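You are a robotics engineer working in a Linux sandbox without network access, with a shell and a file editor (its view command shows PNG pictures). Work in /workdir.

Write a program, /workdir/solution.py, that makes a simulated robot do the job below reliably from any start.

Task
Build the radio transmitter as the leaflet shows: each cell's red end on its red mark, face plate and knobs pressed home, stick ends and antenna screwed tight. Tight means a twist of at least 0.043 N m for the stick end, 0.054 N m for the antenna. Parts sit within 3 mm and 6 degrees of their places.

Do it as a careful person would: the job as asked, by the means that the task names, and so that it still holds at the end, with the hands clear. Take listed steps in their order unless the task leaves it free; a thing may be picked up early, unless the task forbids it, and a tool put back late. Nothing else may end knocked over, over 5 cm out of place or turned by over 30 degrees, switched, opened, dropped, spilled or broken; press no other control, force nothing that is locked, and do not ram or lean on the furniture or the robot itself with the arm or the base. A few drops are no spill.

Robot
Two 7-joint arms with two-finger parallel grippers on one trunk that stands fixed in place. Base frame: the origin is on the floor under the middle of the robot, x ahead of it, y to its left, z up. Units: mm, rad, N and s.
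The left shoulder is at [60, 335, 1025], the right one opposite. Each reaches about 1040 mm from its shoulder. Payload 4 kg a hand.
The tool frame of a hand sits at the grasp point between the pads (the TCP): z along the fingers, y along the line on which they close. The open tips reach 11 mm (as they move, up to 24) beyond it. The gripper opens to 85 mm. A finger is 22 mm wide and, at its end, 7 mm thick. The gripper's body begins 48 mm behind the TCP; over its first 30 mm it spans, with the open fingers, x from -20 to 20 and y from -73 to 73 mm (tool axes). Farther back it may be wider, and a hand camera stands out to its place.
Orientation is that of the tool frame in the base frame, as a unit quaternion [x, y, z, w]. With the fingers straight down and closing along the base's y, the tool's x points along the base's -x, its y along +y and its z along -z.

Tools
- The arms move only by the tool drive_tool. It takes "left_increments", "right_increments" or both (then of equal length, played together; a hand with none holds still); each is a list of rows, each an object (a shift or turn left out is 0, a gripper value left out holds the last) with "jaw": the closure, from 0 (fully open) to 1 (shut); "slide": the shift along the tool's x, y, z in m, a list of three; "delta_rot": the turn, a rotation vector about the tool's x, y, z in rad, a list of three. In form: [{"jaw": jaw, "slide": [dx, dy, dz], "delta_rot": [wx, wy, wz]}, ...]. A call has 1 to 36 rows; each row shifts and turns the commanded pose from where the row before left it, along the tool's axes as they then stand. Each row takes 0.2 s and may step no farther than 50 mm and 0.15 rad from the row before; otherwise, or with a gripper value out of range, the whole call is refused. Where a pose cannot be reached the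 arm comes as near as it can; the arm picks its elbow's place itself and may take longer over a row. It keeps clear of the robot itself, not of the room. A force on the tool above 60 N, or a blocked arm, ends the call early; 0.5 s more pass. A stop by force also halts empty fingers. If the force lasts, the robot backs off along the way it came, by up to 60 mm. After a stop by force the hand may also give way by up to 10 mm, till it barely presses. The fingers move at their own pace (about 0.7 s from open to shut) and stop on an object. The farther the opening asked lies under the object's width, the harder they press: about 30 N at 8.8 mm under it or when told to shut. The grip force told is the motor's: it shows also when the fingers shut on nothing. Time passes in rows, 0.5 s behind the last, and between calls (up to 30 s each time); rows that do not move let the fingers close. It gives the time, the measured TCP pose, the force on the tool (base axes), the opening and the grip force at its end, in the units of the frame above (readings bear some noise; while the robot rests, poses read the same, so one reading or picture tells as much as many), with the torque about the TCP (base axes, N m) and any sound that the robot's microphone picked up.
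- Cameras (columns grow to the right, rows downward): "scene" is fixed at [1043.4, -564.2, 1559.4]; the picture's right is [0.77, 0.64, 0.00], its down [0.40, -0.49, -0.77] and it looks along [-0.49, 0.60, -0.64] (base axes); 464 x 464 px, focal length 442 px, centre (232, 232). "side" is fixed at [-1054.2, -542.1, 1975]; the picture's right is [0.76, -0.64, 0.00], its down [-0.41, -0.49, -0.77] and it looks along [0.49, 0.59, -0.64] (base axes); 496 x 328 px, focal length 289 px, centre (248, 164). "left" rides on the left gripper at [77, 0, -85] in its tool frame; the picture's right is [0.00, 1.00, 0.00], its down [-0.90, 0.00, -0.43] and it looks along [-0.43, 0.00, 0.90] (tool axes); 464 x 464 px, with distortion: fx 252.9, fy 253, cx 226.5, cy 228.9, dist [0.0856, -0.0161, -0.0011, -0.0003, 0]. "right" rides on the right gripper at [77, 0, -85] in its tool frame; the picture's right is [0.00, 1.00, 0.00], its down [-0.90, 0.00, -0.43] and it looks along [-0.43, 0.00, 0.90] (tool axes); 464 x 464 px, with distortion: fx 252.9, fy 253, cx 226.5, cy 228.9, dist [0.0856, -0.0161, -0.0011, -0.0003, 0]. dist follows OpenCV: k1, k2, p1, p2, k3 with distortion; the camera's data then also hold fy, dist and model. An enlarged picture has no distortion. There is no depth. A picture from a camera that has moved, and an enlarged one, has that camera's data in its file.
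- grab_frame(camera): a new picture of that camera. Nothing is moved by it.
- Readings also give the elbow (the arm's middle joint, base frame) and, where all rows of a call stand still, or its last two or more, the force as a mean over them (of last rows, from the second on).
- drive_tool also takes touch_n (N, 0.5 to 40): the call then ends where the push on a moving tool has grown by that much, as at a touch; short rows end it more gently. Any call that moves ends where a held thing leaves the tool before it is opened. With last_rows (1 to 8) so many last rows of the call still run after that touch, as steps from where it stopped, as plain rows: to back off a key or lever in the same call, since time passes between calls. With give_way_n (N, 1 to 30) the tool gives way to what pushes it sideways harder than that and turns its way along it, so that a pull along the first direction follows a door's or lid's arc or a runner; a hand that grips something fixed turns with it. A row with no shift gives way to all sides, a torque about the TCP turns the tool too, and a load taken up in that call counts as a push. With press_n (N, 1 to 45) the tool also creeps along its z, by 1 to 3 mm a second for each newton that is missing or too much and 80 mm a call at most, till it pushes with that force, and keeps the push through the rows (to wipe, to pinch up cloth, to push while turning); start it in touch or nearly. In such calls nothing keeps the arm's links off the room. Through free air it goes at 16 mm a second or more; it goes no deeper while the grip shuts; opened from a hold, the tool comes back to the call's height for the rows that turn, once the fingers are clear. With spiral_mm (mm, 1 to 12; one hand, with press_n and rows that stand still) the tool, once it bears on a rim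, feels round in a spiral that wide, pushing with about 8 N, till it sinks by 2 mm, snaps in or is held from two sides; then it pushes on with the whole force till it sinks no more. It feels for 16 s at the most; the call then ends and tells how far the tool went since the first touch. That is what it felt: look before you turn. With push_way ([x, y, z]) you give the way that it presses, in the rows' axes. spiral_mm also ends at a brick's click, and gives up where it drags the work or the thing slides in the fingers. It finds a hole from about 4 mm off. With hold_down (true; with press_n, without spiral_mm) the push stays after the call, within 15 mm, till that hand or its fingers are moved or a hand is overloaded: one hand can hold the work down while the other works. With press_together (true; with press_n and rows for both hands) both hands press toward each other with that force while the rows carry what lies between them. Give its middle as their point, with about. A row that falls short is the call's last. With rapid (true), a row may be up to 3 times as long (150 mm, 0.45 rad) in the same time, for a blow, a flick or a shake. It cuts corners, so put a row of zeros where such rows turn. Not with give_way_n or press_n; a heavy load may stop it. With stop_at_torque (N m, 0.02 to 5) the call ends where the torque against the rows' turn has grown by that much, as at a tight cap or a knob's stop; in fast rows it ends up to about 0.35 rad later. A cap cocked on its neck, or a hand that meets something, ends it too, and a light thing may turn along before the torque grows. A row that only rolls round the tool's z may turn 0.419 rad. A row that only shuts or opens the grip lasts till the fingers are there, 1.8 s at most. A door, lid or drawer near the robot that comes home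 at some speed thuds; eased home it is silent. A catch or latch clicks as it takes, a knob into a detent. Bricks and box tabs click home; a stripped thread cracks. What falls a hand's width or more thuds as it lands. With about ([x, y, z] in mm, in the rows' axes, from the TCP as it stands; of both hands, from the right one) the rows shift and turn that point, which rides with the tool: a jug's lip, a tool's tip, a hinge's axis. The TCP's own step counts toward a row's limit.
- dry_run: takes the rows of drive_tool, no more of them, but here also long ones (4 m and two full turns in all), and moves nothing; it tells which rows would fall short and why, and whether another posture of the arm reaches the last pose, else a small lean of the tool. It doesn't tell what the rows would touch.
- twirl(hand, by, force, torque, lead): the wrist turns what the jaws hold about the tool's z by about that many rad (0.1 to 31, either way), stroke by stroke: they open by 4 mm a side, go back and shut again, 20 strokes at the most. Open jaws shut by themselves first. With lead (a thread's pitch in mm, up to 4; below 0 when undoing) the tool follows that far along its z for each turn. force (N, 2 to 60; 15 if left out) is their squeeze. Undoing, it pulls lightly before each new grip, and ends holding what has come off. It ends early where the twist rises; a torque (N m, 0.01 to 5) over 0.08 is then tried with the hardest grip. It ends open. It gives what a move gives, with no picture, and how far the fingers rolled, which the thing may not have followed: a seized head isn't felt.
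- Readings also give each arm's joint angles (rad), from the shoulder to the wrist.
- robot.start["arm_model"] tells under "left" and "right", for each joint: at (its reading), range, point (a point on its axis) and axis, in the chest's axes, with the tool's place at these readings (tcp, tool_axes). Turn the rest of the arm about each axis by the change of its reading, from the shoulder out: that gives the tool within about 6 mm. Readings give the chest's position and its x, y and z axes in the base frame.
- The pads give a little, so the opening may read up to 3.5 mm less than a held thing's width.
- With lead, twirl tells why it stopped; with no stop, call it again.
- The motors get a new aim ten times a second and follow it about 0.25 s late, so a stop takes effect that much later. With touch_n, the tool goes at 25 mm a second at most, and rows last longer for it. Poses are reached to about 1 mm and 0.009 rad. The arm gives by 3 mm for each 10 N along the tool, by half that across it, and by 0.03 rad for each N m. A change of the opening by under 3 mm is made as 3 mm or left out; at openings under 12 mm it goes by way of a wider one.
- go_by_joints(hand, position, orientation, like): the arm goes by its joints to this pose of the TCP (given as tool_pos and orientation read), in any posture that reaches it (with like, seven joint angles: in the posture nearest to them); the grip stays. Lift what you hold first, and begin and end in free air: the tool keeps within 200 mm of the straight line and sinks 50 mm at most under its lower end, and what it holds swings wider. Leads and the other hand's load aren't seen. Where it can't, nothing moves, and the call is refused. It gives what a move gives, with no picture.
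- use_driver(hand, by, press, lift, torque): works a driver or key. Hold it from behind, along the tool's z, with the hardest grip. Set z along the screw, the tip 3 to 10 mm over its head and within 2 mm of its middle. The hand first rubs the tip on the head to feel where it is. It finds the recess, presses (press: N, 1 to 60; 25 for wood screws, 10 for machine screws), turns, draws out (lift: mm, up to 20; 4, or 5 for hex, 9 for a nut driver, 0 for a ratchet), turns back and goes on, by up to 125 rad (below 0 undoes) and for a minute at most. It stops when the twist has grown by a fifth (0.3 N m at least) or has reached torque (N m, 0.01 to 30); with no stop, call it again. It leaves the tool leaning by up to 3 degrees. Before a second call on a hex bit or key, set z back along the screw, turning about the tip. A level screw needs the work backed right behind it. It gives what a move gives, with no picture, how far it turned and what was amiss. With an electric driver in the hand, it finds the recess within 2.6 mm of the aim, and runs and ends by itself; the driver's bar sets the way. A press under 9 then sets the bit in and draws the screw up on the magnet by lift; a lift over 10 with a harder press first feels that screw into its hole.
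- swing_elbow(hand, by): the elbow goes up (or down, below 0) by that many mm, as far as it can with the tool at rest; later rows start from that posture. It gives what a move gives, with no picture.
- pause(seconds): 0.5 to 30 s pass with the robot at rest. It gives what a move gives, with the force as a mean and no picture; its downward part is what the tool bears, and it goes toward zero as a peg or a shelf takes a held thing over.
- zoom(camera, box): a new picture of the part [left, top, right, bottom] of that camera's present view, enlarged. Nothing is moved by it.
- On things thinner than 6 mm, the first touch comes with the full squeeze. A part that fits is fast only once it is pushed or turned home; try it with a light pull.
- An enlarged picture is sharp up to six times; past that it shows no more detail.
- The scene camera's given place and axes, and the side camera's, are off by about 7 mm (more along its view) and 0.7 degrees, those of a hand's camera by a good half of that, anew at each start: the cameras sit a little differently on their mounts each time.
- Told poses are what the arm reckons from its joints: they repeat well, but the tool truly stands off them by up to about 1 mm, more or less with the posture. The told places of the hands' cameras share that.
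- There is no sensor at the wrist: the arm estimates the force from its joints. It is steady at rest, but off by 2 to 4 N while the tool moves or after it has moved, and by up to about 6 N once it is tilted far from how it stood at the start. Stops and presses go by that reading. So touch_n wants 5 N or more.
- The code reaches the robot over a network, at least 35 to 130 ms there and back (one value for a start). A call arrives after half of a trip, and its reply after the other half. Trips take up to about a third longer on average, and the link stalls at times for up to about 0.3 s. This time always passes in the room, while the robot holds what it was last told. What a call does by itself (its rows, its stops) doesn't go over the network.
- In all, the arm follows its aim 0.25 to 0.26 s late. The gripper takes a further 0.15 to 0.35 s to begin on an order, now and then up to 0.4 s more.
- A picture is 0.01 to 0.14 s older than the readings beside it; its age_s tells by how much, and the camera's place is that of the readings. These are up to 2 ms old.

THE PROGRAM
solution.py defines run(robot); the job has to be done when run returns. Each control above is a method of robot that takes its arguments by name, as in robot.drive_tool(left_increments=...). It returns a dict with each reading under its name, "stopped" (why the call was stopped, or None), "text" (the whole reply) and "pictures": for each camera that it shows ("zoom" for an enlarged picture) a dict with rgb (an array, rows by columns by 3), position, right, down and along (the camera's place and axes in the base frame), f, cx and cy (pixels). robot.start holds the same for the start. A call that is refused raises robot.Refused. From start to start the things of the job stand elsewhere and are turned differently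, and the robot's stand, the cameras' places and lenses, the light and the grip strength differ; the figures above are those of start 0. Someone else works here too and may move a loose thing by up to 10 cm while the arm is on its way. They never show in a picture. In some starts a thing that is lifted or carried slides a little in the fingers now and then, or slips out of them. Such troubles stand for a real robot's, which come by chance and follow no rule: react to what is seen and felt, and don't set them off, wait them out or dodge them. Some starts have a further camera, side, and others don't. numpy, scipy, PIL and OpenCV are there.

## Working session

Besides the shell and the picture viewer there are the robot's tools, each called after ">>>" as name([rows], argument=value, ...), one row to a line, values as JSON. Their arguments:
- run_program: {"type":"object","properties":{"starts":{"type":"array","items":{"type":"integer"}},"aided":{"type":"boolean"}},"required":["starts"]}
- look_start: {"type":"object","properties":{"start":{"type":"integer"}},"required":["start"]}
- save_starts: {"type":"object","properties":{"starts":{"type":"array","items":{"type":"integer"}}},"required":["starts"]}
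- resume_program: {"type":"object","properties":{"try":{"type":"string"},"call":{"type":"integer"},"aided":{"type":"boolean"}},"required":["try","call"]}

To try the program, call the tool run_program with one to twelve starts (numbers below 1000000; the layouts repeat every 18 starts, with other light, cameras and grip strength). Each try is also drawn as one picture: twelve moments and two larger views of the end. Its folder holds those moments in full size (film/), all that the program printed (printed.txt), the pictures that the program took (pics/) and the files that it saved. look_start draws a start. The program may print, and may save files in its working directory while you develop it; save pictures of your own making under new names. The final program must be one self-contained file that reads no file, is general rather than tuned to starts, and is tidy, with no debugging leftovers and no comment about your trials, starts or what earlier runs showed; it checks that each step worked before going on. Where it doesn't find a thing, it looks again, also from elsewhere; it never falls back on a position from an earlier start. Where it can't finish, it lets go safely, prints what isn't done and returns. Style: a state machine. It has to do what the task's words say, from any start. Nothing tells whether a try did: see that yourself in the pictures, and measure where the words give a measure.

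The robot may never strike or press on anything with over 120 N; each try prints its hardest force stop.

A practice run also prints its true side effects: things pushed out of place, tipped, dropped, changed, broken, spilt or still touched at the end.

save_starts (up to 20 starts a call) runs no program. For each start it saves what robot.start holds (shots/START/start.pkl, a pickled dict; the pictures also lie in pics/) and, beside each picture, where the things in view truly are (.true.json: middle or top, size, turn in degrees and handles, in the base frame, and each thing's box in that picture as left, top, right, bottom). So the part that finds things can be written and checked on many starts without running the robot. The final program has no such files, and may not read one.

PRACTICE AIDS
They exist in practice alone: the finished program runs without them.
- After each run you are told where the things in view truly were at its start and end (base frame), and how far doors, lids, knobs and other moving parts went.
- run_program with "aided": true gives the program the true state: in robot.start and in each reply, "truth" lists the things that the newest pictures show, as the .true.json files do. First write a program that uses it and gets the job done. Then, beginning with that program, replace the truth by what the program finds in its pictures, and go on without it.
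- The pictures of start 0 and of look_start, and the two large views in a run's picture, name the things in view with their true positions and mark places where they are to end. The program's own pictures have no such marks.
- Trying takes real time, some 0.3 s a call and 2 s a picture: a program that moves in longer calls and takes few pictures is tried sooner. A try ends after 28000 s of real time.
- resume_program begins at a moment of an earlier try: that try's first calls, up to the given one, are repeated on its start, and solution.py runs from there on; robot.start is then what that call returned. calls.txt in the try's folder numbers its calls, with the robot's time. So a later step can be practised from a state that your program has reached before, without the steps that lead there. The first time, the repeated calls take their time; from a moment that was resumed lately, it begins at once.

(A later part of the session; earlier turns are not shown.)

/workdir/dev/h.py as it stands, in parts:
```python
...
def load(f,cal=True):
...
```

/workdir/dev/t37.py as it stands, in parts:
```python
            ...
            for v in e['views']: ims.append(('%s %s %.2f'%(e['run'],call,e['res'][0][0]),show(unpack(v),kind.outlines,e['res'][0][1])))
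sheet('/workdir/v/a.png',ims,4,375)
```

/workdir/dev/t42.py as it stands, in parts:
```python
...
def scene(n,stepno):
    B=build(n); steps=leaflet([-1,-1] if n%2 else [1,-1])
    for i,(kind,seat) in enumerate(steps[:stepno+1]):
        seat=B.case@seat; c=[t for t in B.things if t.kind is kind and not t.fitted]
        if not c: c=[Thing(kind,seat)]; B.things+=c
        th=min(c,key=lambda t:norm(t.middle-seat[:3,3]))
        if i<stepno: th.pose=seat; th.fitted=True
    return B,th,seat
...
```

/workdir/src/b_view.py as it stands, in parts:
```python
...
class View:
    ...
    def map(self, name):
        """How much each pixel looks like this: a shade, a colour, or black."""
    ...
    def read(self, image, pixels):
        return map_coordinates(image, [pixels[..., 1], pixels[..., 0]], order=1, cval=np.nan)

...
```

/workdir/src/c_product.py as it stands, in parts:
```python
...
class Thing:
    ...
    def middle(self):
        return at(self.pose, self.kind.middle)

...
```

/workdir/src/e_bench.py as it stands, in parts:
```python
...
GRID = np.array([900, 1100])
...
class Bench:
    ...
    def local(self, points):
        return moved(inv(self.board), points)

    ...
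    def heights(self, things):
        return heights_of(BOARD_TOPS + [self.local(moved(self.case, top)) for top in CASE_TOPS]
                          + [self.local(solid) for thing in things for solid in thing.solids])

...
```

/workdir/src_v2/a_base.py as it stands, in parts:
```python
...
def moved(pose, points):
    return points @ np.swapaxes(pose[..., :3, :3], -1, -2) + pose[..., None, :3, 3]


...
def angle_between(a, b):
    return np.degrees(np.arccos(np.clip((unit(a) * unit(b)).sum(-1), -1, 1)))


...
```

```bash
cd /workdir; cat src/e_bench.py src/g_crew.py
```

```text
# ---------------------------------------------------------------- the bench and what lies on it

GRID = np.array([900, 1100])
CELL_X, CELL_Y = np.indices(GRID) - GRID[:, None, None] / 2
# how high other people's things may stand beside and behind the board
UNKNOWN = np.float32(np.maximum(np.interp(abs(CELL_Y) - BOARD[:, 1].max(), [2, 16, 36, 52, 110], [TABLE, 45, 55, 95, 105]),
                                np.interp(CELL_X - BOARD[:, 0].max(), [55, 160], [TABLE, 95])))
# spreads of the fits: of a first guess, of a new thing, of one that lies flat, of one seen before, ...
ROUGH, LOOSE = (8, 8, 2, 4, 4, 25), (8, 8, 4, 10, 10, 25)
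FLAT, NEARBY = (4, 4, 0.15, 0.2, 0.2, 10), (2.5, 2.5, 0.6, 0.3, 0.3, 8)
# ... of one in the hand, of one in its seat, and of the case
IN_HAND, IN_SEAT, IN_NEST = (1.5, 0.3, 1.5, 0.7, 5, 0.7), (0.8, 0.8, 1, 1.5, 1.5, 2), (1.5, 1.5, 0.3, 0.1, 0.1, 1)
CERTAIN, SURE, FOUND = 1.06, 0.7, 0.5  # the least scores of a flawless fit, of a good one, and of a search


def heights_of(tops):
    """A map in the board's frame, one cell a mm, of how high these convex things stand."""
    heights = np.full(GRID, TABLE, np.float32)
    for top in sorted(tops, key=lambda points: points[:, 2].max()):
        cells = np.rint(top[:, :2] + GRID / 2).astype(np.int32)[:, ::-1]
        cv2.fillConvexPoly(heights, cv2.convexHull(np.ascontiguousarray(cells)), float(top[:, 2].max()))
    return heights


def widened(heights, margin):
    return cv2.dilate(heights, cv2.getStructuringElement(cv2.MORPH_ELLIPSE, (2 * margin + 1,) * 2))


def look_up(heights, points):
    cells = np.clip(points[..., :2] + GRID / 2 + 0.5, 0, GRID - 1).astype(int)
    return heights[cells[..., 0], cells[..., 1]]


def blobs(view, kind, hidden, height):
    """The points at this height where the view has a patch of the kind's colour and size."""
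    mask = np.uint8(view.map(kind.colour) * (1 - hidden) > 0.35)
    if kind is DISPLAY:
        mask = cv2.morphologyEx(mask, cv2.MORPH_CLOSE, np.ones((13, 13), np.uint8))
    extent = np.sort(np.ptp(kind.solids[0], axis=0))
    for contour in cv2.findContours(mask, cv2.RETR_CCOMP, cv2.CHAIN_APPROX_NONE)[0]:
        pixel, size, _ = cv2.minAreaRect(contour)
        point = view.ground(np.array(pixel), height)
        short, long = np.sort(size) * at(inv(view.camera), point)[2] / view.f
        if 0.6 * extent[0] < short < 1.9 * extent[1] and 0.4 < long / extent[2] < 1.9 and cv2.contourArea(contour, True) < 0:
            yield point


def mark_evidence(views, thing):
    """1 if the pictures show the thing's mark where its pose puts it, -1 if they don't, 0 if they can't."""
    mark, votes = thing.kind.mark, 0
    for view in views if mark else ():
        to_camera = inv(view.camera) @ thing.pose
        for _, points, pixels, _ in trace(view, [mark], to_camera, View.shows):
            centre = mark.points.mean(0)
            inside, outside = (view.pixels(moved(to_camera, points + step * unit(points - centre))) for step in (-1.5, 1.6))
            if np.percentile(norm(inside - outside, axis=1), 10) > 2:
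                inside, outside = (np.nan_to_num([view.read(view.rgb[..., i], side).mean() for i in range(3)])
                                   for side in (inside, outside))
                votes += 1 if norm(inside - outside) > 0.2 * norm(outside) else -1
    return np.sign(votes)


def flute_pattern(view, kind, seat):
    """The light and dark of the flutes that face the camera, along the girth of the seated part."""
    _, radius, low, high = kind.flutes
    pose = fit([view], kind.outlines, seat, IN_SEAT)[0]
    x, y, _ = at(inv(seat), view.camera[:3, 3])
    angles, heights = np.meshgrid(np.arctan2(y, x) + np.linspace(-0.9, 0.9, 100), np.linspace(low, high, 12))
    points = np.stack([radius * np.cos(angles), radius * np.sin(angles), heights], -1)
    profile = np.nan_to_num(view.colours(moved(pose, points))).sum((0, 2))
    return unit(gaussian_filter1d(profile, 1.5) - gaussian_filter1d(profile, 7))


class Bench:
    def __init__(self, case):
        self.case = self.board = case
        self.things = []

    def local(self, points):
        return moved(inv(self.board), points)

    def move_case(self, motion):
        self.case = motion @ self.case
        for thing in self.things:
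            if thing.fitted:
                thing.pose = motion @ thing.pose

    def heights(self, things):
        return heights_of(BOARD_TOPS + [self.local(moved(self.case, top)) for top in CASE_TOPS]
                          + [self.local(solid) for thing in things for solid in thing.solids])

    def floor(self, without=None):
        """The heights of all that a small part may lie on."""
        return self.heights([thing for thing in self.things
                             if (thing.fitted or thing.kind is PLATE) and thing is not without])

    def clearance(self, heights, poses, points):
        """For each pose, how far these points that ride with it stay over the heights."""
        points = moved(inv(self.board) @ poses, points)
        return (points[..., 2] - look_up(heights, points)).min(-1)

    def sight(self, heights, load=None):
        """A test of which points a view shows past the hand, its load and things of these heights."""
        def shows(view, local):
            rays = local[:, None] - np.arange(3, 60, 2.5)[:, None] * unit(local)[:, None]
            free = view.shows(local) & (self.clearance(heights, view.camera, rays) > -1)
            if load is not None:
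                cover = view.stencil([moved(inv(view.camera), solid) for solid in load.solids], 4)
                free &= view.read(cover, view.pixels(local)) < 0.5
            return free
        return shows

    def level(self, floor, point):
        return self.board[2, 3] + np.median(look_up(floor, self.local(point + ring(4, 0, 7))))

    def rested(self, kind, turn, eye, point, floor):
        """The pose, turned so, in which the kind rests with its first solid on the ray from the eye to the point."""
        points, centre = moved(turn, kind.points), at(turn, kind.solids[0].mean(0))
        for _ in range(2):
            height = self.level(floor, point) + centre[2] - points[:, 2].min()
            point = eye + (point - eye) * (height - eye[2]) / (point - eye)[2]
        return shift(point - centre) @ turn

    def flattened(self, thing, floor):
        """The pose in which the thing lies flat, if it is near one."""
        kind, up = thing.kind, Z @ thing.pose[:3, :3]
        ups = np.vstack([np.eye(3), -np.eye(3)])
        if kind.turns == ROUND and abs(up[2]) < 0.5:
            slope = kind.rests[-1][2, 2]
            ups = np.array([np.r_[unit(up[:2]) * np.sqrt(1 - slope ** 2), slope]])
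        up = thing.pose[:3, :3] @ ups[(ups @ up).argmax()]
        pose = about(thing.middle, swing(up, Z)) @ thing.pose
        sink = self.level(floor, thing.middle) - moved(pose, kind.points)[:, 2].min()
        return shift(0, 0, sink) @ pose if abs(sink) < 5 and angle_between(up, Z) < 9 else None

    def refine(self, views, kind, guess, floor):
        """A score, and the thing as these views show it near the guess; lying flat counts as likelier."""
        shows = self.sight(floor)
        pose, score = fit(views, kind.outlines, guess, LOOSE, shows=shows)
        points = self.local(moved(pose, kind.points))
        score -= 0.1 * np.clip(look_up(floor, points).min() - points[:, 2].min() - 1, 0, 2)
        for flat in [self.flattened(Thing(kind, near), floor) for near in (pose, guess)]:
            if flat is not None:
                flat, support = fit(views, kind.outlines, flat, FLAT, shows=shows)
                if support + 0.15 > score:
                    pose, score = flat, support + 0.15
        return score, Thing(kind, pose)

    def patches(self, view, kind, point):
        """Patches of the kind's colour beside the point that no other known thing accounts for, the nearest first."""
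        def own(spot):
            return all(norm(spot - point) <= norm(spot - thing.middle) for thing in self.things if thing.kind.colour == kind.colour)

        spots = blobs(view, kind, view.hand(), point[2]) if kind.colour else ()
        return sorted((spot for spot in spots if 3 < norm(spot - point) < 45 and own(spot)), key=lambda spot: norm(spot - point))

    def recognise(self, views, kind, point, floor):
        """The ways in which a thing of this kind may lie near the point, as scores and things, the best first."""
        spots = [point] + self.patches(views[0], kind, point)[:1]

        def ranked(turns):
            starts = (self.rested(kind, turn, views[0].camera[:3, 3], spot, floor) for turn, spot in product(turns, spots))
            fits, distinct = (fit(views[:2], kind.outlines, pose, ROUGH, (5, 3, 1.5)) for pose in starts), []
            for pose, _ in sorted(fits, key=lambda found: -found[1]):
                if not any((np.abs(deviation(Thing(kind, pose), other)) < [2.5, 2.5, 15]).all() for other in distinct):
                    distinct.append(pose)
            return distinct[:4]

        def best_of(poses):
            return max((self.refine(views, kind, pose, floor) for pose in poses), key=lambda found: found[0])

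        poses = []
        for rest, tip in product(kind.rests, self.tips(point, kind.size)):
            period = 360 / kind.turns if rest is UPRIGHT else 180 if kind.mark else 360
            poses += ranked(tip @ spin(Z, yaw) @ rest for yaw in np.arange(0, period, 18))
        best = best_of(poses)
        if best[0] < CERTAIN:
            shifted = [shift(offset) @ pose for radius in (4, 10) for offset in ring(radius, 0, 6) for pose in (poses[0], best[1].pose)]
            best = max(best, best_of(shifted), key=lambda found: found[0])
        if best[0] < 1:
            tilted = [spin(axis, 20) @ frame(pose[:3, :3], 0) for axis in ring(1, 0, 6) for pose in poses[::2]]
            best = max(best, best_of(ranked(tilted)), key=lambda found: found[0])
        return self.weigh(views, best[1], floor)

    def weigh(self, views, thing, floor):
        """Of the thing and its twins, those that the views leave possible, with their scores, the best first."""
        kind = thing.kind
        ways = [self.refine(views, kind, thing.pose @ about(kind.middle, twin), floor) for twin in (UPRIGHT, *kind.twins)]
        odds = np.array([score + 0.3 * mark_evidence(views, way) for score, way in ways])
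        return [ways[i] for i in np.argsort(-odds) if odds[i] > odds.max() - 0.15]

    def overhang(self, point):
        """How far the point lies beyond the board's edges along x and y, and to which sides."""
        offset = (self.local(point[None])[0] - BOARD.mean(0))[:2]
        return abs(offset) - np.ptp(BOARD, axis=0)[:2] / 2, np.sign(offset)

    def beyond_board(self, point):
        return norm(np.maximum(self.overhang(point)[0], 0))

    def tips(self, point, size):
        """How a thing of this size may lean at the point: not at all, or over an edge of the board."""
        return [UPRIGHT] + [spin(np.cross(Z, side * way), 17) for excess, side, way
                            in zip(*self.overhang(point), self.board[:3, :2].T) if -8 < excess < 0.9 * size]

    def leads(self, view, kind, thorough):
        """Points where a thing of this kind may lie that is not known yet; at first only on the bare board."""
        known = [thing for thing in self.things if not thorough or thing.kind.colour == kind.colour
                 or not (thing.fitted or thing.kind is PLATE)]
        solids = [solid for thing in known for solid in thing.solids] + [moved(self.case, CASE[0].points)] * (not thorough)
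        hidden = np.maximum(view.hand(), view.stencil([moved(inv(view.camera), solid) for solid in solids], 1))
        points = blobs(view, kind, hidden, self.board[2, 3] + (30 if kind.colour == 'black' else 8))
        return sorted((point for point in points if self.beyond_board(point) < (160 if thorough else 35)),
                      key=self.beyond_board)


# ---------------------------------------------------------------- getting about and looking

OPEN = 85.0
LADEN_HEIGHT, EMPTY_HEIGHT, JUMP_HEIGHT = 60, 100, 190
FACING_DOWN = spin(Y, -25) @ spin(Z, 180) @ FLIPPED
# roll, heading and lean of the tool, and the camera's distance
CASE_VIEWS = [(180, 0, 25, 270), (90, -20, 25, 300), (10, 0, 12, 300), (260, -20, 25, 300)]


def slanted(degrees, count=8):
    """Downward directions that lean by this much to all sides."""
    return unit(ring(np.tan(np.radians(degrees)), -1, count))


class Crew:
    """Both arms at the bench: one works while the other rests."""

    def __init__(self, robot):
        self.arms = [Arm(robot, side) for side in ('left', 'right')]
        self.bench = self.busy = None
        self.load = self.hold = None  # the thing in the busy hand, and its pose in the tool's frame

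    def bulk(self, *widths):
        """Points on the hand at these openings, and on its load."""
        points = [part(width) for width in widths for part in (finger_points, hand_points)]
        return np.vstack(points + ([moved(self.hold, self.load.kind.skin)] if self.load else []))

    def roof(self):
        """The heights that a hand has to stay over on its way."""
        things = [thing for thing in self.bench.things if thing is not self.load]
        return np.maximum(widened(self.bench.heights(things), 12), UNKNOWN) + 8

    def over(self, heights, pose, points):
        return shift(0, 0, max(-self.bench.clearance(heights, pose, points), 0)) @ pose

    def travel(self, arm, goal, width=None):
        """Takes the hand up, across and down to the goal; on the way it opens to this width."""
        if self.busy not in (arm, None):
            self.withdraw()
        self.busy = arm
        width = width or arm.width
        roof, points = self.roof(), self.bulk(arm.width, width)
        cruise = 0 if norm((goal - arm.aim)[:3, 3]) < 110 else LADEN_HEIGHT if self.load else EMPTY_HEIGHT
        opening = [width] * bool(abs(width - arm.width) > 1.5)
        for extra in range(0, 151, 25):
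            heights = np.maximum(roof + extra, cruise)
            start, end = (arm.drawn_in(self.over(heights, pose, points)) for pose in (arm.aim, goal))
            path = arm.glide(start, end)
            if path is None:
                break
            if self.bench.clearance(roof, np.array(path), points).min() > -4:
                arm.follow(line(arm.aim, start) + opening + path + line(end, goal))
                return
        heights = np.full(GRID, JUMP_HEIGHT)
        start, end = (arm.drawn_in(self.over(heights, pose, np.zeros((1, 3)))) for pose in (arm.aim, goal))
        arm.follow(line(arm.aim, start) + opening)
        try:
            arm.jump(end)
        except Setback:
            arm.fly(arm.drawn_in(frame(arm.rest[:3, :3], (start + end + arm.rest)[:3, 3] / 3)))
            arm.fly(end)
        arm.go(goal)

    def stand_off(self, arm, tool, distance):
        """Takes the open hand to where it looks at what it would hold at this tool pose."""
        self.travel(arm, arm.drawn_in(self.over(self.roof(), tool @ shift(0, 0, -distance), self.bulk(OPEN))), OPEN)

    def put_down(self):
        """Lowers the load, if there is one, till it rests on something, and lets it go."""
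        if self.load:
            self.load = None
            self.busy.go(shift(0, 0, -200) @ self.busy.aim, 4, touch_n=6)
            self.busy.grip(self.busy.width + 10)

    def withdraw(self):
        if self.busy and self.bench:
            self.travel(self.busy, self.busy.rest, OPEN)

    def viewpoint(self, point, directions, distance, arms=None):
        """The arm and the tool pose that see the point best along one of these directions, or None."""
        heights = self.bench.heights([thing for thing in self.bench.things if norm(thing.middle - point) > 12])
        rays = point - np.arange(14, 140, 4.0)[:, None] * unit(directions)[:, None]
        hidden = self.bench.clearance(heights, np.eye(4), rays) < 0
        roof, points, best = self.roof(), self.bulk(OPEN), (np.inf, None)
        for arm, (direction, blocked) in product(arms or self.arms, zip(directions, hidden)):
            tools = arm.viewpoints(point, direction, distance)
            costs = arm.strain(tools) + 0.3 * abs(arm.chain.posture(tools)[0][:, 4:] - arm.joints[4:]).sum(1) \
                + np.where(self.bench.clearance(roof, tools, points) < 0, np.inf, 0) + (arm is not self.busy) + 5 * blocked
            if costs.min() < best[0]:
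                best = (costs.min(), (arm, tools[costs.argmin()]))
        return best[1]

    def look(self, point, directions, size, distance=240, arms=None):
        """An enlarged picture of the point along one of these directions, or None if no hand gets there."""
        found = self.viewpoint(point, directions, distance, arms)
        if found is None:
            return None
        self.travel(*found, OPEN)
        return self.busy.picture(point, size)

    def overview(self, spot):
        """A picture of all that lies round this spot of the board."""
        goal = shift(at(self.bench.board, [*spot, 200])) @ FACING_DOWN
        arm = min(self.arms, key=lambda arm: arm.strain(goal) + (arm is not self.busy))
        self.travel(arm, arm.drawn_in(goal), OPEN)
        return arm.picture()

    def calibrate(self):
        """Finds the case, and where each camera truly sits on its hand; gives the pictures of the case."""
        for arm in self.arms:
            arm.jump(arm.rest)
        self.bench = self.busy = None
        cases, views = [], []
        for arm in self.arms:
            goal = shift(560, 200 * arm.outward, 950) @ FACING_DOWN
            self.travel(arm, goal) if self.bench else arm.fly(goal)
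            self.busy, fingers = arm, []
            for width, size in ((14, 70), (OPEN, 135)):
                arm.grip(width)
                fingers.append(arm.picture(arm.pose[:3, 3], size))
            fit_mount(arm, fingers)
            self.bench = self.bench or Bench(self.find_case(arm))
            views = self.case_views(arm)
            cases.append(fit_mount_and_case(arm, fingers, views, self.bench.case))
        self.bench = Bench(blend(*cases, 0.5))
        for arm, case in zip(self.arms, cases):
            arm.correct((self.bench.case - case)[:3, 3])
        return views

    def find_case(self, arm):
        for x, y in product((600, 520, 680), (40, 200, -120)):
            arm.fly(arm.drawn_in(shift(x, y * arm.outward, 960) @ FACING_DOWN))
            view = arm.picture()
            score, pose = max((search(view, FRAMES, height) for height in range(704, 801, 8)), key=lambda found: found[0])
            if score > FOUND:
                return pose
        raise Setback('the case is not to be seen')

    def case_views(self, arm):
        middle, views = at(self.bench.case, [0, 0, 18]), []
        for roll, heading, lean, distance in CASE_VIEWS:
            turn = spin(Z, arm.outward * heading) @ spin(Y, -lean) @ spin(Z, arm.outward * (roll - heading)) @ FLIPPED
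            goal = shift(middle - at(turn @ arm.mount @ spin(X, 8), distance * Z)) @ turn
            if np.isfinite(arm.chain.strain(goal)):
                self.travel(arm, goal)
                views.append(arm.picture(middle, 250))
        return views


def finger_sights(fingers, mount):
    return [(view, finger_patches(min(view.width, OPEN)), lambda x: inv(mount(x)), lambda _, points: True)
            for view in fingers]


def fit_mount(arm, fingers):
    """Corrects the camera's place on the hand till the fingers are where the pictures show them."""
    across = np.arange(-14, 15)
    tools = scatter(inv(arm.told_mount), across, across, np.arange(-18, 19, 1.5), [-1, 0, 1])
    scores = sum(agreement(view, patches, tools, 0.5) for view, patches, _, _ in finger_sights(fingers, None))
    guess = inv(tools[scores.argmax()])
    x, support = align(finger_sights(fingers, lambda x: nudge(x) @ guess), [3, 3, 3, 0.4, 0.4, 0.4], (1.5, 1.2, 1, 0.7, 0.5))
    arm.mount = nudge(x) @ guess
    if support < 0.4:
        raise Setback(f'the {arm.side} camera does not show its fingers')


def fit_mount_and_case(arm, fingers, views, guess):
    """Turns the camera about the fingers till all its pictures agree on one pose of the case, and gives that."""
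    if len(views) < 2:
        raise Setback(f'the {arm.side} camera does not get round the case')
    across, first = np.arange(-10, 11), arm.mount
    cases = scatter(guess, across, across, [-8, -4, 0, 4, 8], [-2, -1, 0, 1, 2])
    guess = cases[agreement(views[0], FRAMES, inv(views[0].camera) @ cases, 0.8).argmax()]

    def mount(x):
        return about([11, 0, 5], nudge(x[:6])) @ first

    def case(x):
        return guess @ nudge([*x[6:9], 0, 0, x[9]])

    sights = [(view, CASE, lambda x, tool=view.tool: inv(tool @ mount(x)) @ case(x), View.shows) for view in views]
    x, support = align(finger_sights(fingers, mount) + sights, [0.03] * 3 + [1, 1, 1, 5, 5, 5, 2], (4, 3, 3, 2, 1.5, 1, 0.7))
    if support < 0.5:
        raise Setback(f'the {arm.side} camera does not show the case')
    arm.mount = mount(x)
    wood = moved(case(x), corners(range(-150, 111, 10), (-104, -100, 100, 104), [0]))
    arm.balance = np.float32(WOOD / np.nanmedian(np.vstack([view.colours(wood) for view in views]), axis=0))
    return case(x)


def red_ends(views, case):
    """For each cell's bay, to which side along the case's y its red mark lies."""
    def redness(bay, side):
        mark = moved(case, corners(range(-6, 7, 2), range(-4, 5, 2), [10]) + [bay[0], bay[1] + 27 * side, 0])
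        red, green, _ = np.nanmean(np.vstack([view.colours(mark) for view in views]), axis=0)
        return red / green

    return [max((-1, 1), key=lambda side: redness(bay, side)) for bay in BAYS]
```

```bash
cd /workdir; cat src/a_base.py; cat dev/t42.py; cat dev/wrap.py; cat dev/lib.py
```

```text
"""Builds the radio transmitter with a two-armed robot.

Lengths are in mm. A pose is a 4x4 matrix. The frame of a part has its origin in the middle of the
face that is lowest once it is fitted (a cell: its minus end), with z pointing into the part.
"""
from dataclasses import dataclass
from enum import Enum, auto
from functools import cache
from itertools import product

import cv2
import numpy as np
from numpy.linalg import inv, norm
from scipy.ndimage import gaussian_filter1d, map_coordinates
from scipy.spatial.transform import Rotation

X, Y, Z = np.eye(3)


class Setback(Exception):
    """A step did not go as planned and has to be taken up again."""


# ---------------------------------------------------------------- geometry

def frame(rotation, position):
    pose = np.eye(4)
    pose[:3, :3], pose[:3, 3] = rotation, position
    return pose


def shift(*offset):
    return frame(np.eye(3), np.ravel(offset))


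def spin(axis, degrees):
    return frame(cv2.Rodrigues(np.radians(degrees) * np.asarray(axis, float))[0], 0)


def nudge(vector):
    """The pose of a shift (mm) followed by a rotation vector (degrees)."""
    return frame(spin(vector[3:], 1)[:3, :3], vector[:3])


def about(point, motion):
    return shift(point) @ motion @ shift(-np.asarray(point, float))


def moved(pose, points):
    return points @ np.swapaxes(pose[..., :3, :3], -1, -2) + pose[..., None, :3, 3]


def at(pose, point):
    return pose[..., :3, :3] @ np.asarray(point, float) + pose[..., :3, 3]


def unit(vector):
    return vector / np.maximum(norm(vector, axis=-1, keepdims=True), 1e-9)


def turn_of(pose):
    return Rotation.from_matrix(pose[:3, :3]).as_rotvec()


def angle_between(a, b):
    return np.degrees(np.arccos(np.clip((unit(a) * unit(b)).sum(-1), -1, 1)))


def swing(a, b):
    """The shortest rotation that takes the direction a to b."""
    axis = np.cross(a, b)
    return spin(unit(axis if norm(axis) > 1e-6 else np.cross(a, [0.6, 0.8, 0.01])), angle_between(a, b))


def blend(a, b, share):
    step = inv(a) @ b
    return a @ nudge(share * np.r_[step[:3, 3], np.degrees(turn_of(step))])


def line(a, b, stride=40.0, turn=0.13):
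    """Poses from a (left out) to b, at most a stride and a turn (rad) apart."""
    step = inv(a) @ b
    count = int(np.ceil(max(norm(step[:3, 3]) / stride, norm(turn_of(step)) / turn, 1)))
    return [blend(a, b, (i + 1) / count) for i in range(count)]


def wrapped(angle):
    return (angle + np.pi) % (2 * np.pi) - np.pi


def block(x, y, z, spacing):
    """Points on the skin of a box that is given by its three ranges."""
    axes = [np.linspace(low, high, int(np.ceil(abs(high - low) / spacing)) + 1) for low, high in (x, y, z)]
    points = np.array(list(product(*axes)))
    return points[np.isclose(points[:, :, None], [x, y, z]).any((1, 2))]


def corners(x, y, z):
    return np.array(list(product(x, y, z)), float)


def oblong(half_x, half_y, z, centre=(0, 0)):
    return np.c_[centre + np.array([[1, 1], [-1, 1], [-1, -1], [1, -1]]) * [half_x, half_y], np.full(4, z)]


def ring(radius, z, count=24, centre=(0, 0)):
    angles = np.arange(count) * 2 * np.pi / count
    return np.c_[centre[0] + radius * np.cos(angles), centre[1] + radius * np.sin(angles), np.full(count, z)]


def lathe(*profile, centre=(0, 0)):
    return np.vstack([ring(radius, z, 36, centre) for radius, z in profile])


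# Monte Carlo of dropped poses: t42.py make N | t42.py test lo hi [kind]
exec(open('/workdir/dev/lib.py').read())
import re,ast,time
from scipy.spatial import ConvexHull
BYNAME={('round cell' if k is CELL else k.name):k for k in KINDS.values()}
src=open('/workdir/dev/t8.py').read(); exec(src[src.index('def layout'):src.index('def td')])
def surface(kind,rng):
    out=[]
    for s in kind.solids:
        h=ConvexHull(s)
        for tri in s[h.simplices]:
            a=norm(np.cross(tri[1]-tri[0],tri[2]-tri[0]))/2; n=rng.poisson(a/5)
            out.append(rng.dirichlet([1,1,1],n)@tri)
        out.append(s[h.vertices])
        if len(s)==8:
            for i in range(8):
                for j in range(i):
                    if (s[i]!=s[j]).sum()==1: out.append(np.linspace(s[i],s[j],15))
    return np.vstack(out)
def settle(B,H,kind,pts,xy,R,rng):
    com=kind.middle*[1,1,0.65 if kind is GIMBAL else 0.85 if kind is ANTENNA else 1]; p=pts-com
    def height(R,xy):
        q=p@np.swapaxes(R,-1,-2); q[...,:2]+=xy[...,None,:]
        return (look_up(H,q)-q[...,2]).max(-1)
    z=height(R,xy)
    for it in range(160):
        a=6 if it<100 else 1.5
        Rs=Rotation.from_rotvec(np.radians(rng.normal(0,a,(24,3))*[1,1,0.3])).as_matrix()@R; xs=xy+rng.normal(0,a/6,(24,2))
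        zs=height(Rs,xs); i=(zs+0.05*norm(xs-xy,axis=1)).argmin()
        if zs[i]<z-0.01: R,xy,z=Rs[i],xs[i],zs[i]
    return B.board@frame(R,np.r_[xy,z]-R@com)
def scene(n,stepno):
    B=build(n); steps=leaflet([-1,-1] if n%2 else [1,-1])
    for i,(kind,seat) in enumerate(steps[:stepno+1]):
        seat=B.case@seat; c=[t for t in B.things if t.kind is kind and not t.fitted]
        if not c: c=[Thing(kind,seat)]; B.things+=c
        th=min(c,key=lambda t:norm(t.middle-seat[:3,3]))
        if i<stepno: th.pose=seat; th.fitted=True
    return B,th,seat
if sys.argv[1]=='make':
    rng=np.random.default_rng(0); S={k:surface(k,rng) for k in SMALL_KINDS}; out=[]
    for j in range(int(sys.argv[2])):
        n=rng.integers(18); st=[0,1,2,3,4,5,7,8,9,10,11,12][j%12]; B,th,seat=scene(n,st); H=B.heights([t for t in B.things if t is not th])
        a,b=B.local(th.middle[None])[0,:2],B.local(seat[None,:3,3])[0,:2]; xy=a+(b-a)*rng.uniform(0.3,1)+rng.normal(0,15,2)
        R=(Rotation.random(random_state=rng).as_matrix() if rng.random()<0.5 else (spin(Z,rng.uniform(0,360))@nudge(np.r_[0,0,0,rng.normal(0,12,3)])@seat)[:3,:3])
        out.append((n,st,settle(B,H,th.kind,S[th.kind],xy,R,rng)))
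    pickle.dump(out,open('/workdir/bench/drops.pkl','wb'))
else:
    R=FR(); arms=[Arm(R,s) for s in('left','right')]; D=pickle.load(open('/workdir/bench/drops.pkl','rb'))
    ids=list(range(int(sys.argv[2]),int(sys.argv[3]))) if len(sys.argv)>3 else list(map(int,sys.argv[2].split(',')))
    bad=[]; t0=time.time(); nm=0
    for j in ids:
        n,st,pose=D[j]; B,th,seat=scene(n,st); th.pose=pose; s=''
        be,ov,an=deviation(th,seat)
        if be<3.5 and an<5 and ov<12: continue
        for hop in range(6):
            try: m=next_move(arms,B,th,seat,[]); nm+=1
            except Setback: s+=' NO PLAN'; break
            m.thing.pose=m.put@inv(m.take)@m.thing.pose; s+=' | '+md(m)
            if m.to_seat: break
        else: s+=' LOOP'
        if 'NO PLAN' in s or 'LOOP' in s or len(sys.argv)==3:
            bad+=[j]*('NO PLAN' in s or 'LOOP' in s); print(j,th.kind.name,'L%d s%d'%(n,st),np.round(B.local(at(pose,th.kind.middle)[None])[0]),'axis',pose[:3,2],s[:230],flush=True)
    print('bad',len(bad),'of',len(ids),','.join(map(str,bad)),'%.1fs/move'%((time.time()-t0)/max(nm,1)))


# ================= dev only
import pickle, time, traceback
np.set_printoptions(precision=1, suppress=True, linewidth=220)
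class Dev:
    log=None; time=0; truth=[]; hook=None; calls=0; replay=False
def L(*a):
    print(*a, file=Dev.log, flush=True)
def D(p): return '%s y%.1f t%.1f'%(p[:3,3],np.degrees(np.arctan2(p[1,0],p[0,0])),angle_between(p[:3,2],Z))
def TR(kind,point):
    c=[t for t in Dev.truth or [] if kind.name in t['name']]
    if not c: return ''
    t=min(c,key=lambda t:norm(t['centre']-point)); return 'TRUE d%s y%.0f t%.0f'%(point-t['centre'],t['yaw'],t['tilt'])
class Recorder:
    def __init__(s,robot):
        s.r=robot; s.Refused=robot.Refused; s.start=robot.start; s.f=None if Dev.replay else open('rec.pkl','wb')
        if s.f: pickle.dump(dict(robot.start),s.f)
    def __getattr__(s,name):
        def call(**kw):
            Dev.calls+=1
            try: r=getattr(s.r,name)(**kw)
            except s.Refused as e:
                if s.f: pickle.dump((name,str(e)),s.f); s.f.flush()
                raise
            if s.f:
                q=dict(r); q['pictures']={k:dict(p,rgb=cv2.imencode('.png',p['rgb'])[1]) for k,p in (r.get('pictures') or {}).items()}
                pickle.dump((name,q),s.f); s.f.flush()
            Dev.time=r.get('time',Dev.time)
            if r.get('truth'): Dev.truth=r['truth']
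            Dev.last=r
            return r
        return call
def wrap(owner,name,after):
    f=owner[name] if isinstance(owner,dict) else getattr(owner,name)
    def g(*a,**k):
        r=f(*a,**k); after(r,*a,**k); return r
    if isinstance(owner,dict): owner[name]=g
    else: setattr(owner,name,g)
def state_logger(name):
    f=getattr(Job,name)
    def g(s):
        L('%s #%d t%.0f %s'%(name.upper(),Dev.calls,Dev.time,s.step.kind.name if s.step.kind else ''))
        try: return f(s)
        except Setback as e: L('  SETBACK',e); raise
        except Exception as e: L('  ERROR',traceback.format_exc()); raise
    setattr(Job,name,g)
for _s in State:
    if _s is not State.DONE: state_logger(_s.name.lower())
_follow=Arm.follow
def follow(s,steps,**o):
    goal=([p for p in steps if np.ndim(p)] or [s.aim])[-1]; h=s.heard
    try: return _follow(s,steps,**o)
    finally:
        r=Dev.last; ex=[l for l in r['text'].split('\n') if l and not l.startswith(('left_','right_','time','chest','left joints','right joints'))]
        L('    .%s n%d %s e%s a%.1f F%s w%.1f %s %s'%(s.side[0],len(steps),s.pose[:3,3],(s.pose-goal)[:3,3],np.degrees(norm(turn_of(inv(goal)@s.pose))),np.array(r.get(s.side+'_ft_force')),s.width,' '.join('%s=%s'%(k[:5],v) for k,v in o.items() if k!='push_way'),' | '.join(e[:70] if 'commanded pose now' in e else e[:200] for e in ex)))
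Arm.follow=follow
wrap(Arm,'jump',lambda r,s,*g:L('    .%s JUMP %s'%(s.side[0],s.pose[:3,3])))
G=globals()
def after_fit(r,views,outlines,pose,spread,*a,depth=2,**k):
    import sys
    who=sys._getframe(depth).f_code.co_name
    if who in('pick','locate_case','seated','attempt','flute_pattern','find_plate'):
        c=np.vstack([o.points for o in outlines]).mean(0); kind=[q for q in SMALL_KINDS+(PLATE,) if q.outlines is outlines]
        L('   fit %s %s sup %.2f d%s r%s'%(who,kind[0].name if kind else 'case',r[1],at(r[0],c)-at(pose,c),np.degrees(turn_of(r[0]@inv(pose)))),TR(kind[0],at(r[0],kind[0].middle)) if kind else '')
        if Dev.hook: Dev.hook(who,views,outlines,r[0],k.get('shows',View.shows),r[1])
wrap(G,'fit',after_fit)
wrap(G,'refit',lambda r,view,outlines,pose,spread,shows:after_fit(r,[view],outlines,pose,spread,shows=shows,depth=3))
def after_ways(r,s,views,kind,*a):
    kind=getattr(kind,'kind',kind)
    L('   ways',kind.name,len(views),' ; '.join('%.2f %s'%(sc,D(shift(t.middle)@frame(t.pose[:3,:3],0))) for sc,t in r),TR(kind,r[0][1].middle))
    if Dev.hook: Dev.hook('ways',views,kind.outlines,r[0][1].pose,View.shows,r[0][0])
wrap(Bench,'weigh',after_ways)
wrap(G,'next_move',lambda m,*a:L('   move %s %s w%d gap%.1f c%.1f seat=%s lean %.0f>%.0f take%s put%s'%(m.thing.kind.name,m.arm.side,m.width,m.gap,m.cost,m.to_seat,angle_between(m.take[:3,2],-Z),angle_between(m.put[:3,2],-Z),m.take[:3,3],m.put[:3,3])))
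wrap(G,'fit_mount_and_case',lambda r,arm,f,v,g:L('   mount',arm.side,len(v),(inv(arm.told_mount)@arm.mount)[:3,3],np.degrees(turn_of(inv(arm.told_mount)@arm.mount)),'case',D(r),'bal',1/arm.balance))
wrap(Planner,'margins',lambda r,s,tools,*a:np.ndim(tools)==2 and L('   margins rise %.1f room %.1f'%r))
wrap(G,'red_ends',lambda r,*a:L('   red',r))
def after_pattern(r,*a):
    L('   pattern corr %.2f peak %d'%(r@getattr(Dev,'pat',r),round(abs(np.fft.rfft(r,2000))[20:].argmax()*2*np.pi/2000/(1.8/99)+20*2*np.pi/2000/(1.8/99)))); Dev.pat=r
wrap(G,'flute_pattern',after_pattern)
_run=run
def run(robot):
    Dev.log=Dev.log or open('log.txt','w'); t0=time.time()
    try: _run(Recorder(robot))
    finally: L('END t%.0f calls %d real %.0f cpu %.0f'%(Dev.time,Dev.calls,time.time()-t0,time.process_time()))
import glob,pickle,types,sys
for f in sorted(glob.glob('/workdir/src/*.py')): exec(compile(open(f).read(),f,'exec'),globals())
sys.path.insert(0,'/workdir/dev')
from sheet import sheet
np.set_printoptions(precision=2, suppress=True, linewidth=220)
KINDS={k.name:k for k in SMALL_KINDS+(PLATE,)}
def unpack(d):
    v=View.__new__(View); v.arm=types.SimpleNamespace(mount=d['mount'],balance=d['balance'],side=d['side'])
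    v.rgb=cv2.imdecode(d['rgb'],1).astype(np.float32); v.tool,v.f,v.centre,v.width=d['tool'],d['f'],d['centre'],d['width']; v.maps,v.hands={},{}
    return v
def entries(pat='023*'):
    for f in sorted(glob.glob('/workdir/bench/h2_%s.pkl'%pat)):
        for e in pickle.load(open(f,'rb')):
            e['run']=f.split('start')[1][:-4]; yield e
def bench_of(e):
    b=Bench(e['board']); b.case=e['case']; load=None
    for n,p,fit_,held in e['things']:
        t=Thing(KINDS[n],p,fit_); b.things.append(t)
        if held: load=t
    return b,load
def truth(e,name,near=None):
    c=[t for t in e['truth'] if name in t['name']]
    return c and (c[0] if near is None else min(c,key=lambda t:norm(t['centre']-near)))
def show(v,outlines=(),pose=None,shows=None,k=1.5):
    im=cv2.resize(np.ascontiguousarray((255*(v.rgb/255)**0.8).astype(np.uint8)[:,:,::-1]),None,fx=k,fy=k,interpolation=cv2.INTER_CUBIC)
    if outlines:
        for _,P,px,n in trace(v,outlines,inv(v.camera)@pose,shows or View.shows):
            for p in px: cv2.circle(im,tuple(((p+0.5)*k*16-8).astype(int).tolist()),18,(0,255,255),-1,cv2.LINE_AA,4)
    return im
class FR:
    def __init__(s): s.start=pickle.load(open('/workdir/shots/0/start.pkl','rb'))
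def td(t): return 'lean%.0f%s r%.0f'%(angle_between(t[:3,2],-Z),'f' if t[2,0]>0.05 else 'n' if t[2,0]<-0.05 else '',np.degrees(np.arcsin(abs(t[2,1]))))
def case_of(name):
    e=pickle.load(open('/workdir/bench/p_%s.pkl'%name,'rb')); b,thing=bench_of(e); R=FR()
    return [Arm(R,s) for s in('left','right')],b,thing,e['seat']
def md(m): return '%s %s w%d g%.1f %s>%s c%.1f seat=%s put%s'%(m.thing.kind.name,m.arm.side[0],m.width,m.gap,td(m.take),td(m.put),m.cost,m.to_seat,np.round(m.put[:3,3]))
```

```bash
cd /workdir; ls runs | tail -40 | tr '\n' ' '; echo; for r in runs/02[2-5]*; do echo $r $(grep -c "left the tool\|leaves the tool\|left the hand" $r/log.txt 2>/dev/null) $(tail -1 $r/printed.txt); done
```

```text
022_start4 022_start5 022_start6 022_start7 022_start8 022_start9 023_start41 023_start42 023_start43 023_start44 023_start45 023_start46 023_start47 023_start48 023_start49 023_start51 023_start52 023_start53 024_start54 024_start55 024_start56 024_start57 024_start58 024_start61 024_start62 024_start65 024_start66 024_start68 024_start69 024_start71 025_start76 025_start77 025_start78 025_start80 025_start81 025_start82 025_start84 025_start85 025_start87 025_start88 
runs/022_start1 0 TypeError: <lambda>() takes 3 positional arguments but 4 were given
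runs/022_start10 0 TypeError: <lambda>() takes 3 positional arguments but 4 were given
runs/022_start11 0 Not fitted: stick gimbal, cell, cell, display module, face plate, stick end, stick end, menu knob, trim knob, trim knob, antenna
runs/022_start12 0 TypeError: <lambda>() takes 3 positional arguments but 4 were given
runs/022_start2 0 TypeError: <lambda>() takes 3 positional arguments but 4 were given
runs/022_start3 0 TypeError: <lambda>() takes 3 positional arguments but 4 were given
runs/022_start4 0 TypeError: <lambda>() takes 3 positional arguments but 4 were given
runs/022_start5 0 TypeError: <lambda>() takes 3 positional arguments but 4 were given
runs/022_start6 2 TypeError: <lambda>() takes 3 positional arguments but 4 were given
runs/022_start7 0 TypeError: <lambda>() takes 3 positional arguments but 4 were given
runs/022_start8 0 TypeError: <lambda>() takes 3 positional arguments but 4 were given
runs/022_start9 0 TypeError: <lambda>() takes 3 positional arguments but 4 were given
runs/023_start41 4 The transmitter is built.
runs/023_start42 0 The transmitter is built.
runs/023_start43 0 The transmitter is built.
runs/023_start44 0 The transmitter is built.
runs/023_start45 0 The transmitter is built.
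runs/023_start46 2 The transmitter is built.
runs/023_start47 0 Not fitted: radio module, cell, cell, display module, face plate, stick end, stick end, menu knob, trim knob, trim knob, antenna
runs/023_start48 4 SystemError: dev limit
runs/023_start49 0 The transmitter is built.
runs/023_start51 0 The transmitter is built.
runs/023_start52 0 The transmitter is built.
runs/023_start53 0 Not fitted: radio module, cell, cell, display module, face plate, stick end, stick end, menu knob, trim knob, trim knob, antenna
runs/024_start54 0 The transmitter is built.
runs/024_start55 0 The transmitter is built.
runs/024_start56 6 SystemError: dev limit
runs/024_start57 0 The transmitter is built.
runs/024_start58 1 The transmitter is built.
runs/024_start61 0 The transmitter is built.
runs/024_start62 0 The transmitter is built.
runs/024_start65 0 The transmitter is built.
runs/024_start66 0 SystemError: dev limit
runs/024_start68 0 The transmitter is built.
runs/024_start69 4 SystemError: dev limit
runs/024_start71 0 The transmitter is built.
runs/025_start76 2 The transmitter is built.
runs/025_start77 0 Not fitted: cell, display module, face plate, stick end, stick end, menu knob, trim knob, trim knob, antenna
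runs/025_start78 0 The transmitter is built.
runs/025_start80 0 The transmitter is built.
runs/025_start81 0 The transmitter is built.
runs/025_start82 2 Not fitted: cell, display module, face plate, stick end, stick end, menu knob, trim knob, trim knob, antenna
runs/025_start84 0 The transmitter is built.
runs/025_start85 2 The transmitter is built.
runs/025_start87 0 The transmitter is built.
runs/025_start88 6 The transmitter is built.
```

```bash
cd /workdir; cat runs/02[3-5]*/printed.txt | sort | uniq -c | sort -rn | head -40
```

```text
     26 The transmitter is built.
     13 plan: there is no way to take hold of the cell
      8 survey: the radio module is not to be seen
      5 recover: the cell is not where it was
      5 press: the trim knob does not snap in
      5 pick: the fingers did not close on the stick end
      4 pick: the antenna is not where it was
      4 Traceback (most recent call last):
      4 SystemError: dev limit
      4   File "<frozen runpy>", line 88, in _run_code
      4   File "<frozen runpy>", line 203, in _run_module_as_main
      4     ~~~~~~~~~~~~~~^^
      4     try: _run(Recorder(robot))
      4     state = getattr(self, state.name.lower())()
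      4     if Dev.n>7: raise SystemError('dev limit')
      4     Job(robot).run()
      4          ~~~~^^^^^^^^^^^^^^^^^
      4                 ^^^^^^^^^^^^^^^^^^^^^^^^^^^^^^
      3 recover: the trim knob is not where it was
      3 recover: the stick gimbal is not where it was
      3 recover: the stick end is not where it was
      3 inspect: the stick end is not where it was
      3 inspect: the antenna is not where it was
      3 carry: a move was refused: it found no way there; nothing moved
      3   File "solution.py", line 1923, in recover
      3   File "solution.py", line 1918, in run
      3   File "solution.py", line 1834, in run
      3   File "solution.py", line 1465, in run
      2 pick: the trim knob is not where it was
      2 pick: the right arm stopped in row 1 (right hand): the held thing left the tool; the commanded pose is now the measured one
      2 pick: the radio module is not where it was
      2 inspect: the trim knob is not where it was
      2 inspect: the radio module is not where it was
      2 inspect: the cell is not where it was
      2 insert: the trim knob does not go in
      2 insert: the stick end does not go in
      2 check: the face plate does not seem to be in its place
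      2 carry: the left arm stopped in row 5 (left hand): the held thing left the tool; the commanded pose is now the measured one
```

```bash
cd /workdir; grep -h -B3 "left the tool" runs/02[2-5]*/log.txt | grep -v SETBACK | grep -E "left the tool|^(PICK|CARRY|INSERT|SET)" | cut -c1-210
```

```text
    .l n4 [715.2   5.2 848.5] e[-0.4 -0.7  1. ] a0.2 F[-0.5 -0.6 -0.2] w42.5  stopped in row 4 (left hand): the held thing left the tool; the commanded pose is now the measured one
CARRY #168 t262 stick gimbal
    .r n18 [ 778.8 -141.   849.3] e[  64.4 -129.9    2.4] a66.5 F[ 1.  -0.4  1.9] w11.1  stopped in row 5 (right hand): the held thing left the tool; the commanded pose is now the measured one
CARRY #273 t410 cell
    .r n15 [663.8   5.5 824.7] e[-1.2  1.1  1.4] a0.1 F[ 0.3 -1.2  1. ] w0.0  stopped in row 15 (right hand): the held thing left the tool; the commanded pose is now the measured one
CARRY #353 t692 stick end
    .r n16 [564.1 -88.2 822.6] e[-0.   0.  16.4] a0.2 F[ 0.5 -1.5  1. ] w0.0  stopped in row 16 (right hand): the held thing left the tool; the commanded pose is now the measured one
    .r n1 [ 638.2 -244.7  784.7] e[ 1.6 -1.   3.1] a0.1 F[-0.1  0.   2.2] w0.0  stopped in row 1 (right hand): the held thing left the tool; the commanded pose is now the measured one
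    .r n1 [ 639.6 -236.2  781.7] e[-0.2 -0.1 -0. ] a0.4 F[0.5 2.2 2.7] w0.0  stopped in row 1 (right hand): the held thing left the tool; the commanded pose is now the measured one
CARRY #226 t358 cell
    .r n15 [ 616.2 -102.9  843.4] e[ -48.5 -109.3   21.7] a44.6 F[-0.2  0.4  0.2] w0.0  stopped in row 8 (right hand): the held thing left the tool; the commanded pose is now the measured one
CARRY #306 t468 face plate
    .l n8 [696.5 138.8 848.5] e[10.7 92.  -2.8] a0.3 F[-1.3 -0.3 -0.4] w0.0  stopped in row 5 (left hand): the held thing left the tool; the commanded pose is now the measured one
CARRY #623 t1255 trim knob
    .l n47 [546.8 300.7 838.8] e[-22.1 114.4  32.4] a162.1 F[0.9 0.2 0. ] w0.0  stopped in row 16 (left hand): the held thing left the tool; the commanded pose is now the measured one
SET_DOWN #396 t783 stick end
    .r n4 [561.2 -80.5 793.6] e[ 0.7 -0.4  0. ] a0.2 F[ 0.  -0.3 -1.2] w0.0 touch=7 stopped in row 4 (right hand): the held thing left the tool; the commanded pose is now the measured one
CARRY #185 t330 cell
    .r n15 [ 607.3 -130.2  842.9] e[ -58.2 -134.8   21.4] a54.7 F[-0.5  0.2  0.1] w0.0  stopped in row 7 (right hand): the held thing left the tool; the commanded pose is now the measured one
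CARRY #425 t726 stick end
    .l n7 [654.7 237.8 809.6] e[-2.7  3.5  3.3] a11.6 F[-1.  -0.7 -0.8] w0.0  stopped in row 5 (left hand): the held thing left the tool; the commanded pose is now the measured one
    .l n5 [ 573.7 -102.5  839.2] e[-0.7 -0.1 -1.7] a0.1 F[ 0.4 -1.   1.7] w26.7  stopped in row 5 (left hand): the held thing left the tool; the commanded pose is now the measured one
CARRY #243 t395 cell
    .r n15 [662.2  -3.1 843.2] e[-2.9 -7.4 20.4] a3.3 F[ 0.  -1.  -0.8] w0.0  stopped in row 14 (right hand): the held thing left the tool; the commanded pose is now the measured one
CARRY #515 t1165 trim knob
    .l n30 [590.7 132.7 840.9] e[-163.6   58.7   -4.7] a158.8 F[-2.9 -0.7 -0.3] w0.0  stopped in row 6 (left hand): the held thing left the tool; the commanded pose is now the measured one
CARRY #109 t197 stick gimbal
    .l n27 [714.4  92.5 843.9] e[-0.1  0.9  0.1] a0.2 F[ 1.3  0.7 -0.4] w29.9  stopped in row 27 (left hand): the held thing left the tool; the commanded pose is now the measured one
CARRY #243 t434 cell
    .l n39 [603.3 -71.1 842.5] e[ -60.3 -156.1   21.4] a176.3 F[-0.6 -0.1 -0.9] w0.0  stopped in row 14 (left hand): the held thing left the tool; the commanded pose is now the measured one
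CARRY #588 t1233 trim knob
    .l n12 [727.1 118.6 856.7] e[-25.8  14.1  10.6] a7.3 F[-0.5  2.2  0.8] w0.0  stopped in row 10 (left hand): the held thing left the tool; the commanded pose is now the measured one
```

```bash
cd /workdir; cat > dev/t43.py <<'E'
# picture of the failed dropped poses
sys_argv=__import__('sys').argv
ids=list(map(int,sys_argv[1].split(','))); sys_argv[1:]=['none']
src42=open('/workdir/dev/t42.py').read(); exec(src42[:src42.index("if sys.argv[1]=='make'")])
D=pickle.load(open('/workdir/bench/drops.pkl','rb')); ims=[]
for j in ids:
    n,st,pose=D[j]; B,th,seat=scene(n,st); th.pose=pose
    H=B.heights([t for t in B.things if t is not th]); c=(B.local(th.middle[None])[0,:2]+GRID/2).astype(int)
    crop=H[c[0]-65:c[0]+65,c[1]-65:c[1]+65]; im=cv2.applyColorMap(np.uint8(np.clip((crop+12)*3.3,0,255)),cv2.COLORMAP_VIRIDIS)
    im=cv2.resize(im,None,fx=1.5,fy=1.5,interpolation=cv2.INTER_NEAREST)
    for s in th.solids:
        p=((B.local(s)[:,:2]+GRID/2-c+65)*1.5)[:,::-1].astype(np.int32); cv2.polylines(im,[cv2.convexHull(p)],True,(0,0,255),1)
    z=B.local(moved(pose,th.kind.points))[:,2]
    cv2.putText(im,'%d %s'%(j,th.kind.name[:9]),(2,12),0,0.42,(255,255,255),1); cv2.putText(im,'z%.0f-%.0f t%.0f'%(z.min(),z.max(),angle_between(pose[:3,2],Z)),(2,190),0,0.42,(255,255,255),1)
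    ims.append(im)
while len(ims)%8: ims.append(ims[0]*0)
cv2.imwrite('/workdir/v/a.png',np.vstack([np.hstack(ims[i:i+8]) for i in range(0,len(ims),8)]))
E
python dev/t43.py 1,12,21,27,39,40,49,51,59,63,71,88,95,99,101,108,122,123,124,126,131,132,137,139,144,148,155,159,166,167,172,175,179,183,185,194,195,203,226,231,232,234,239,242,249,251,253,255,280,287,288,289,299,304,311,312,313,315,327,328,337,339,347,354
```

```text
(no output)
```

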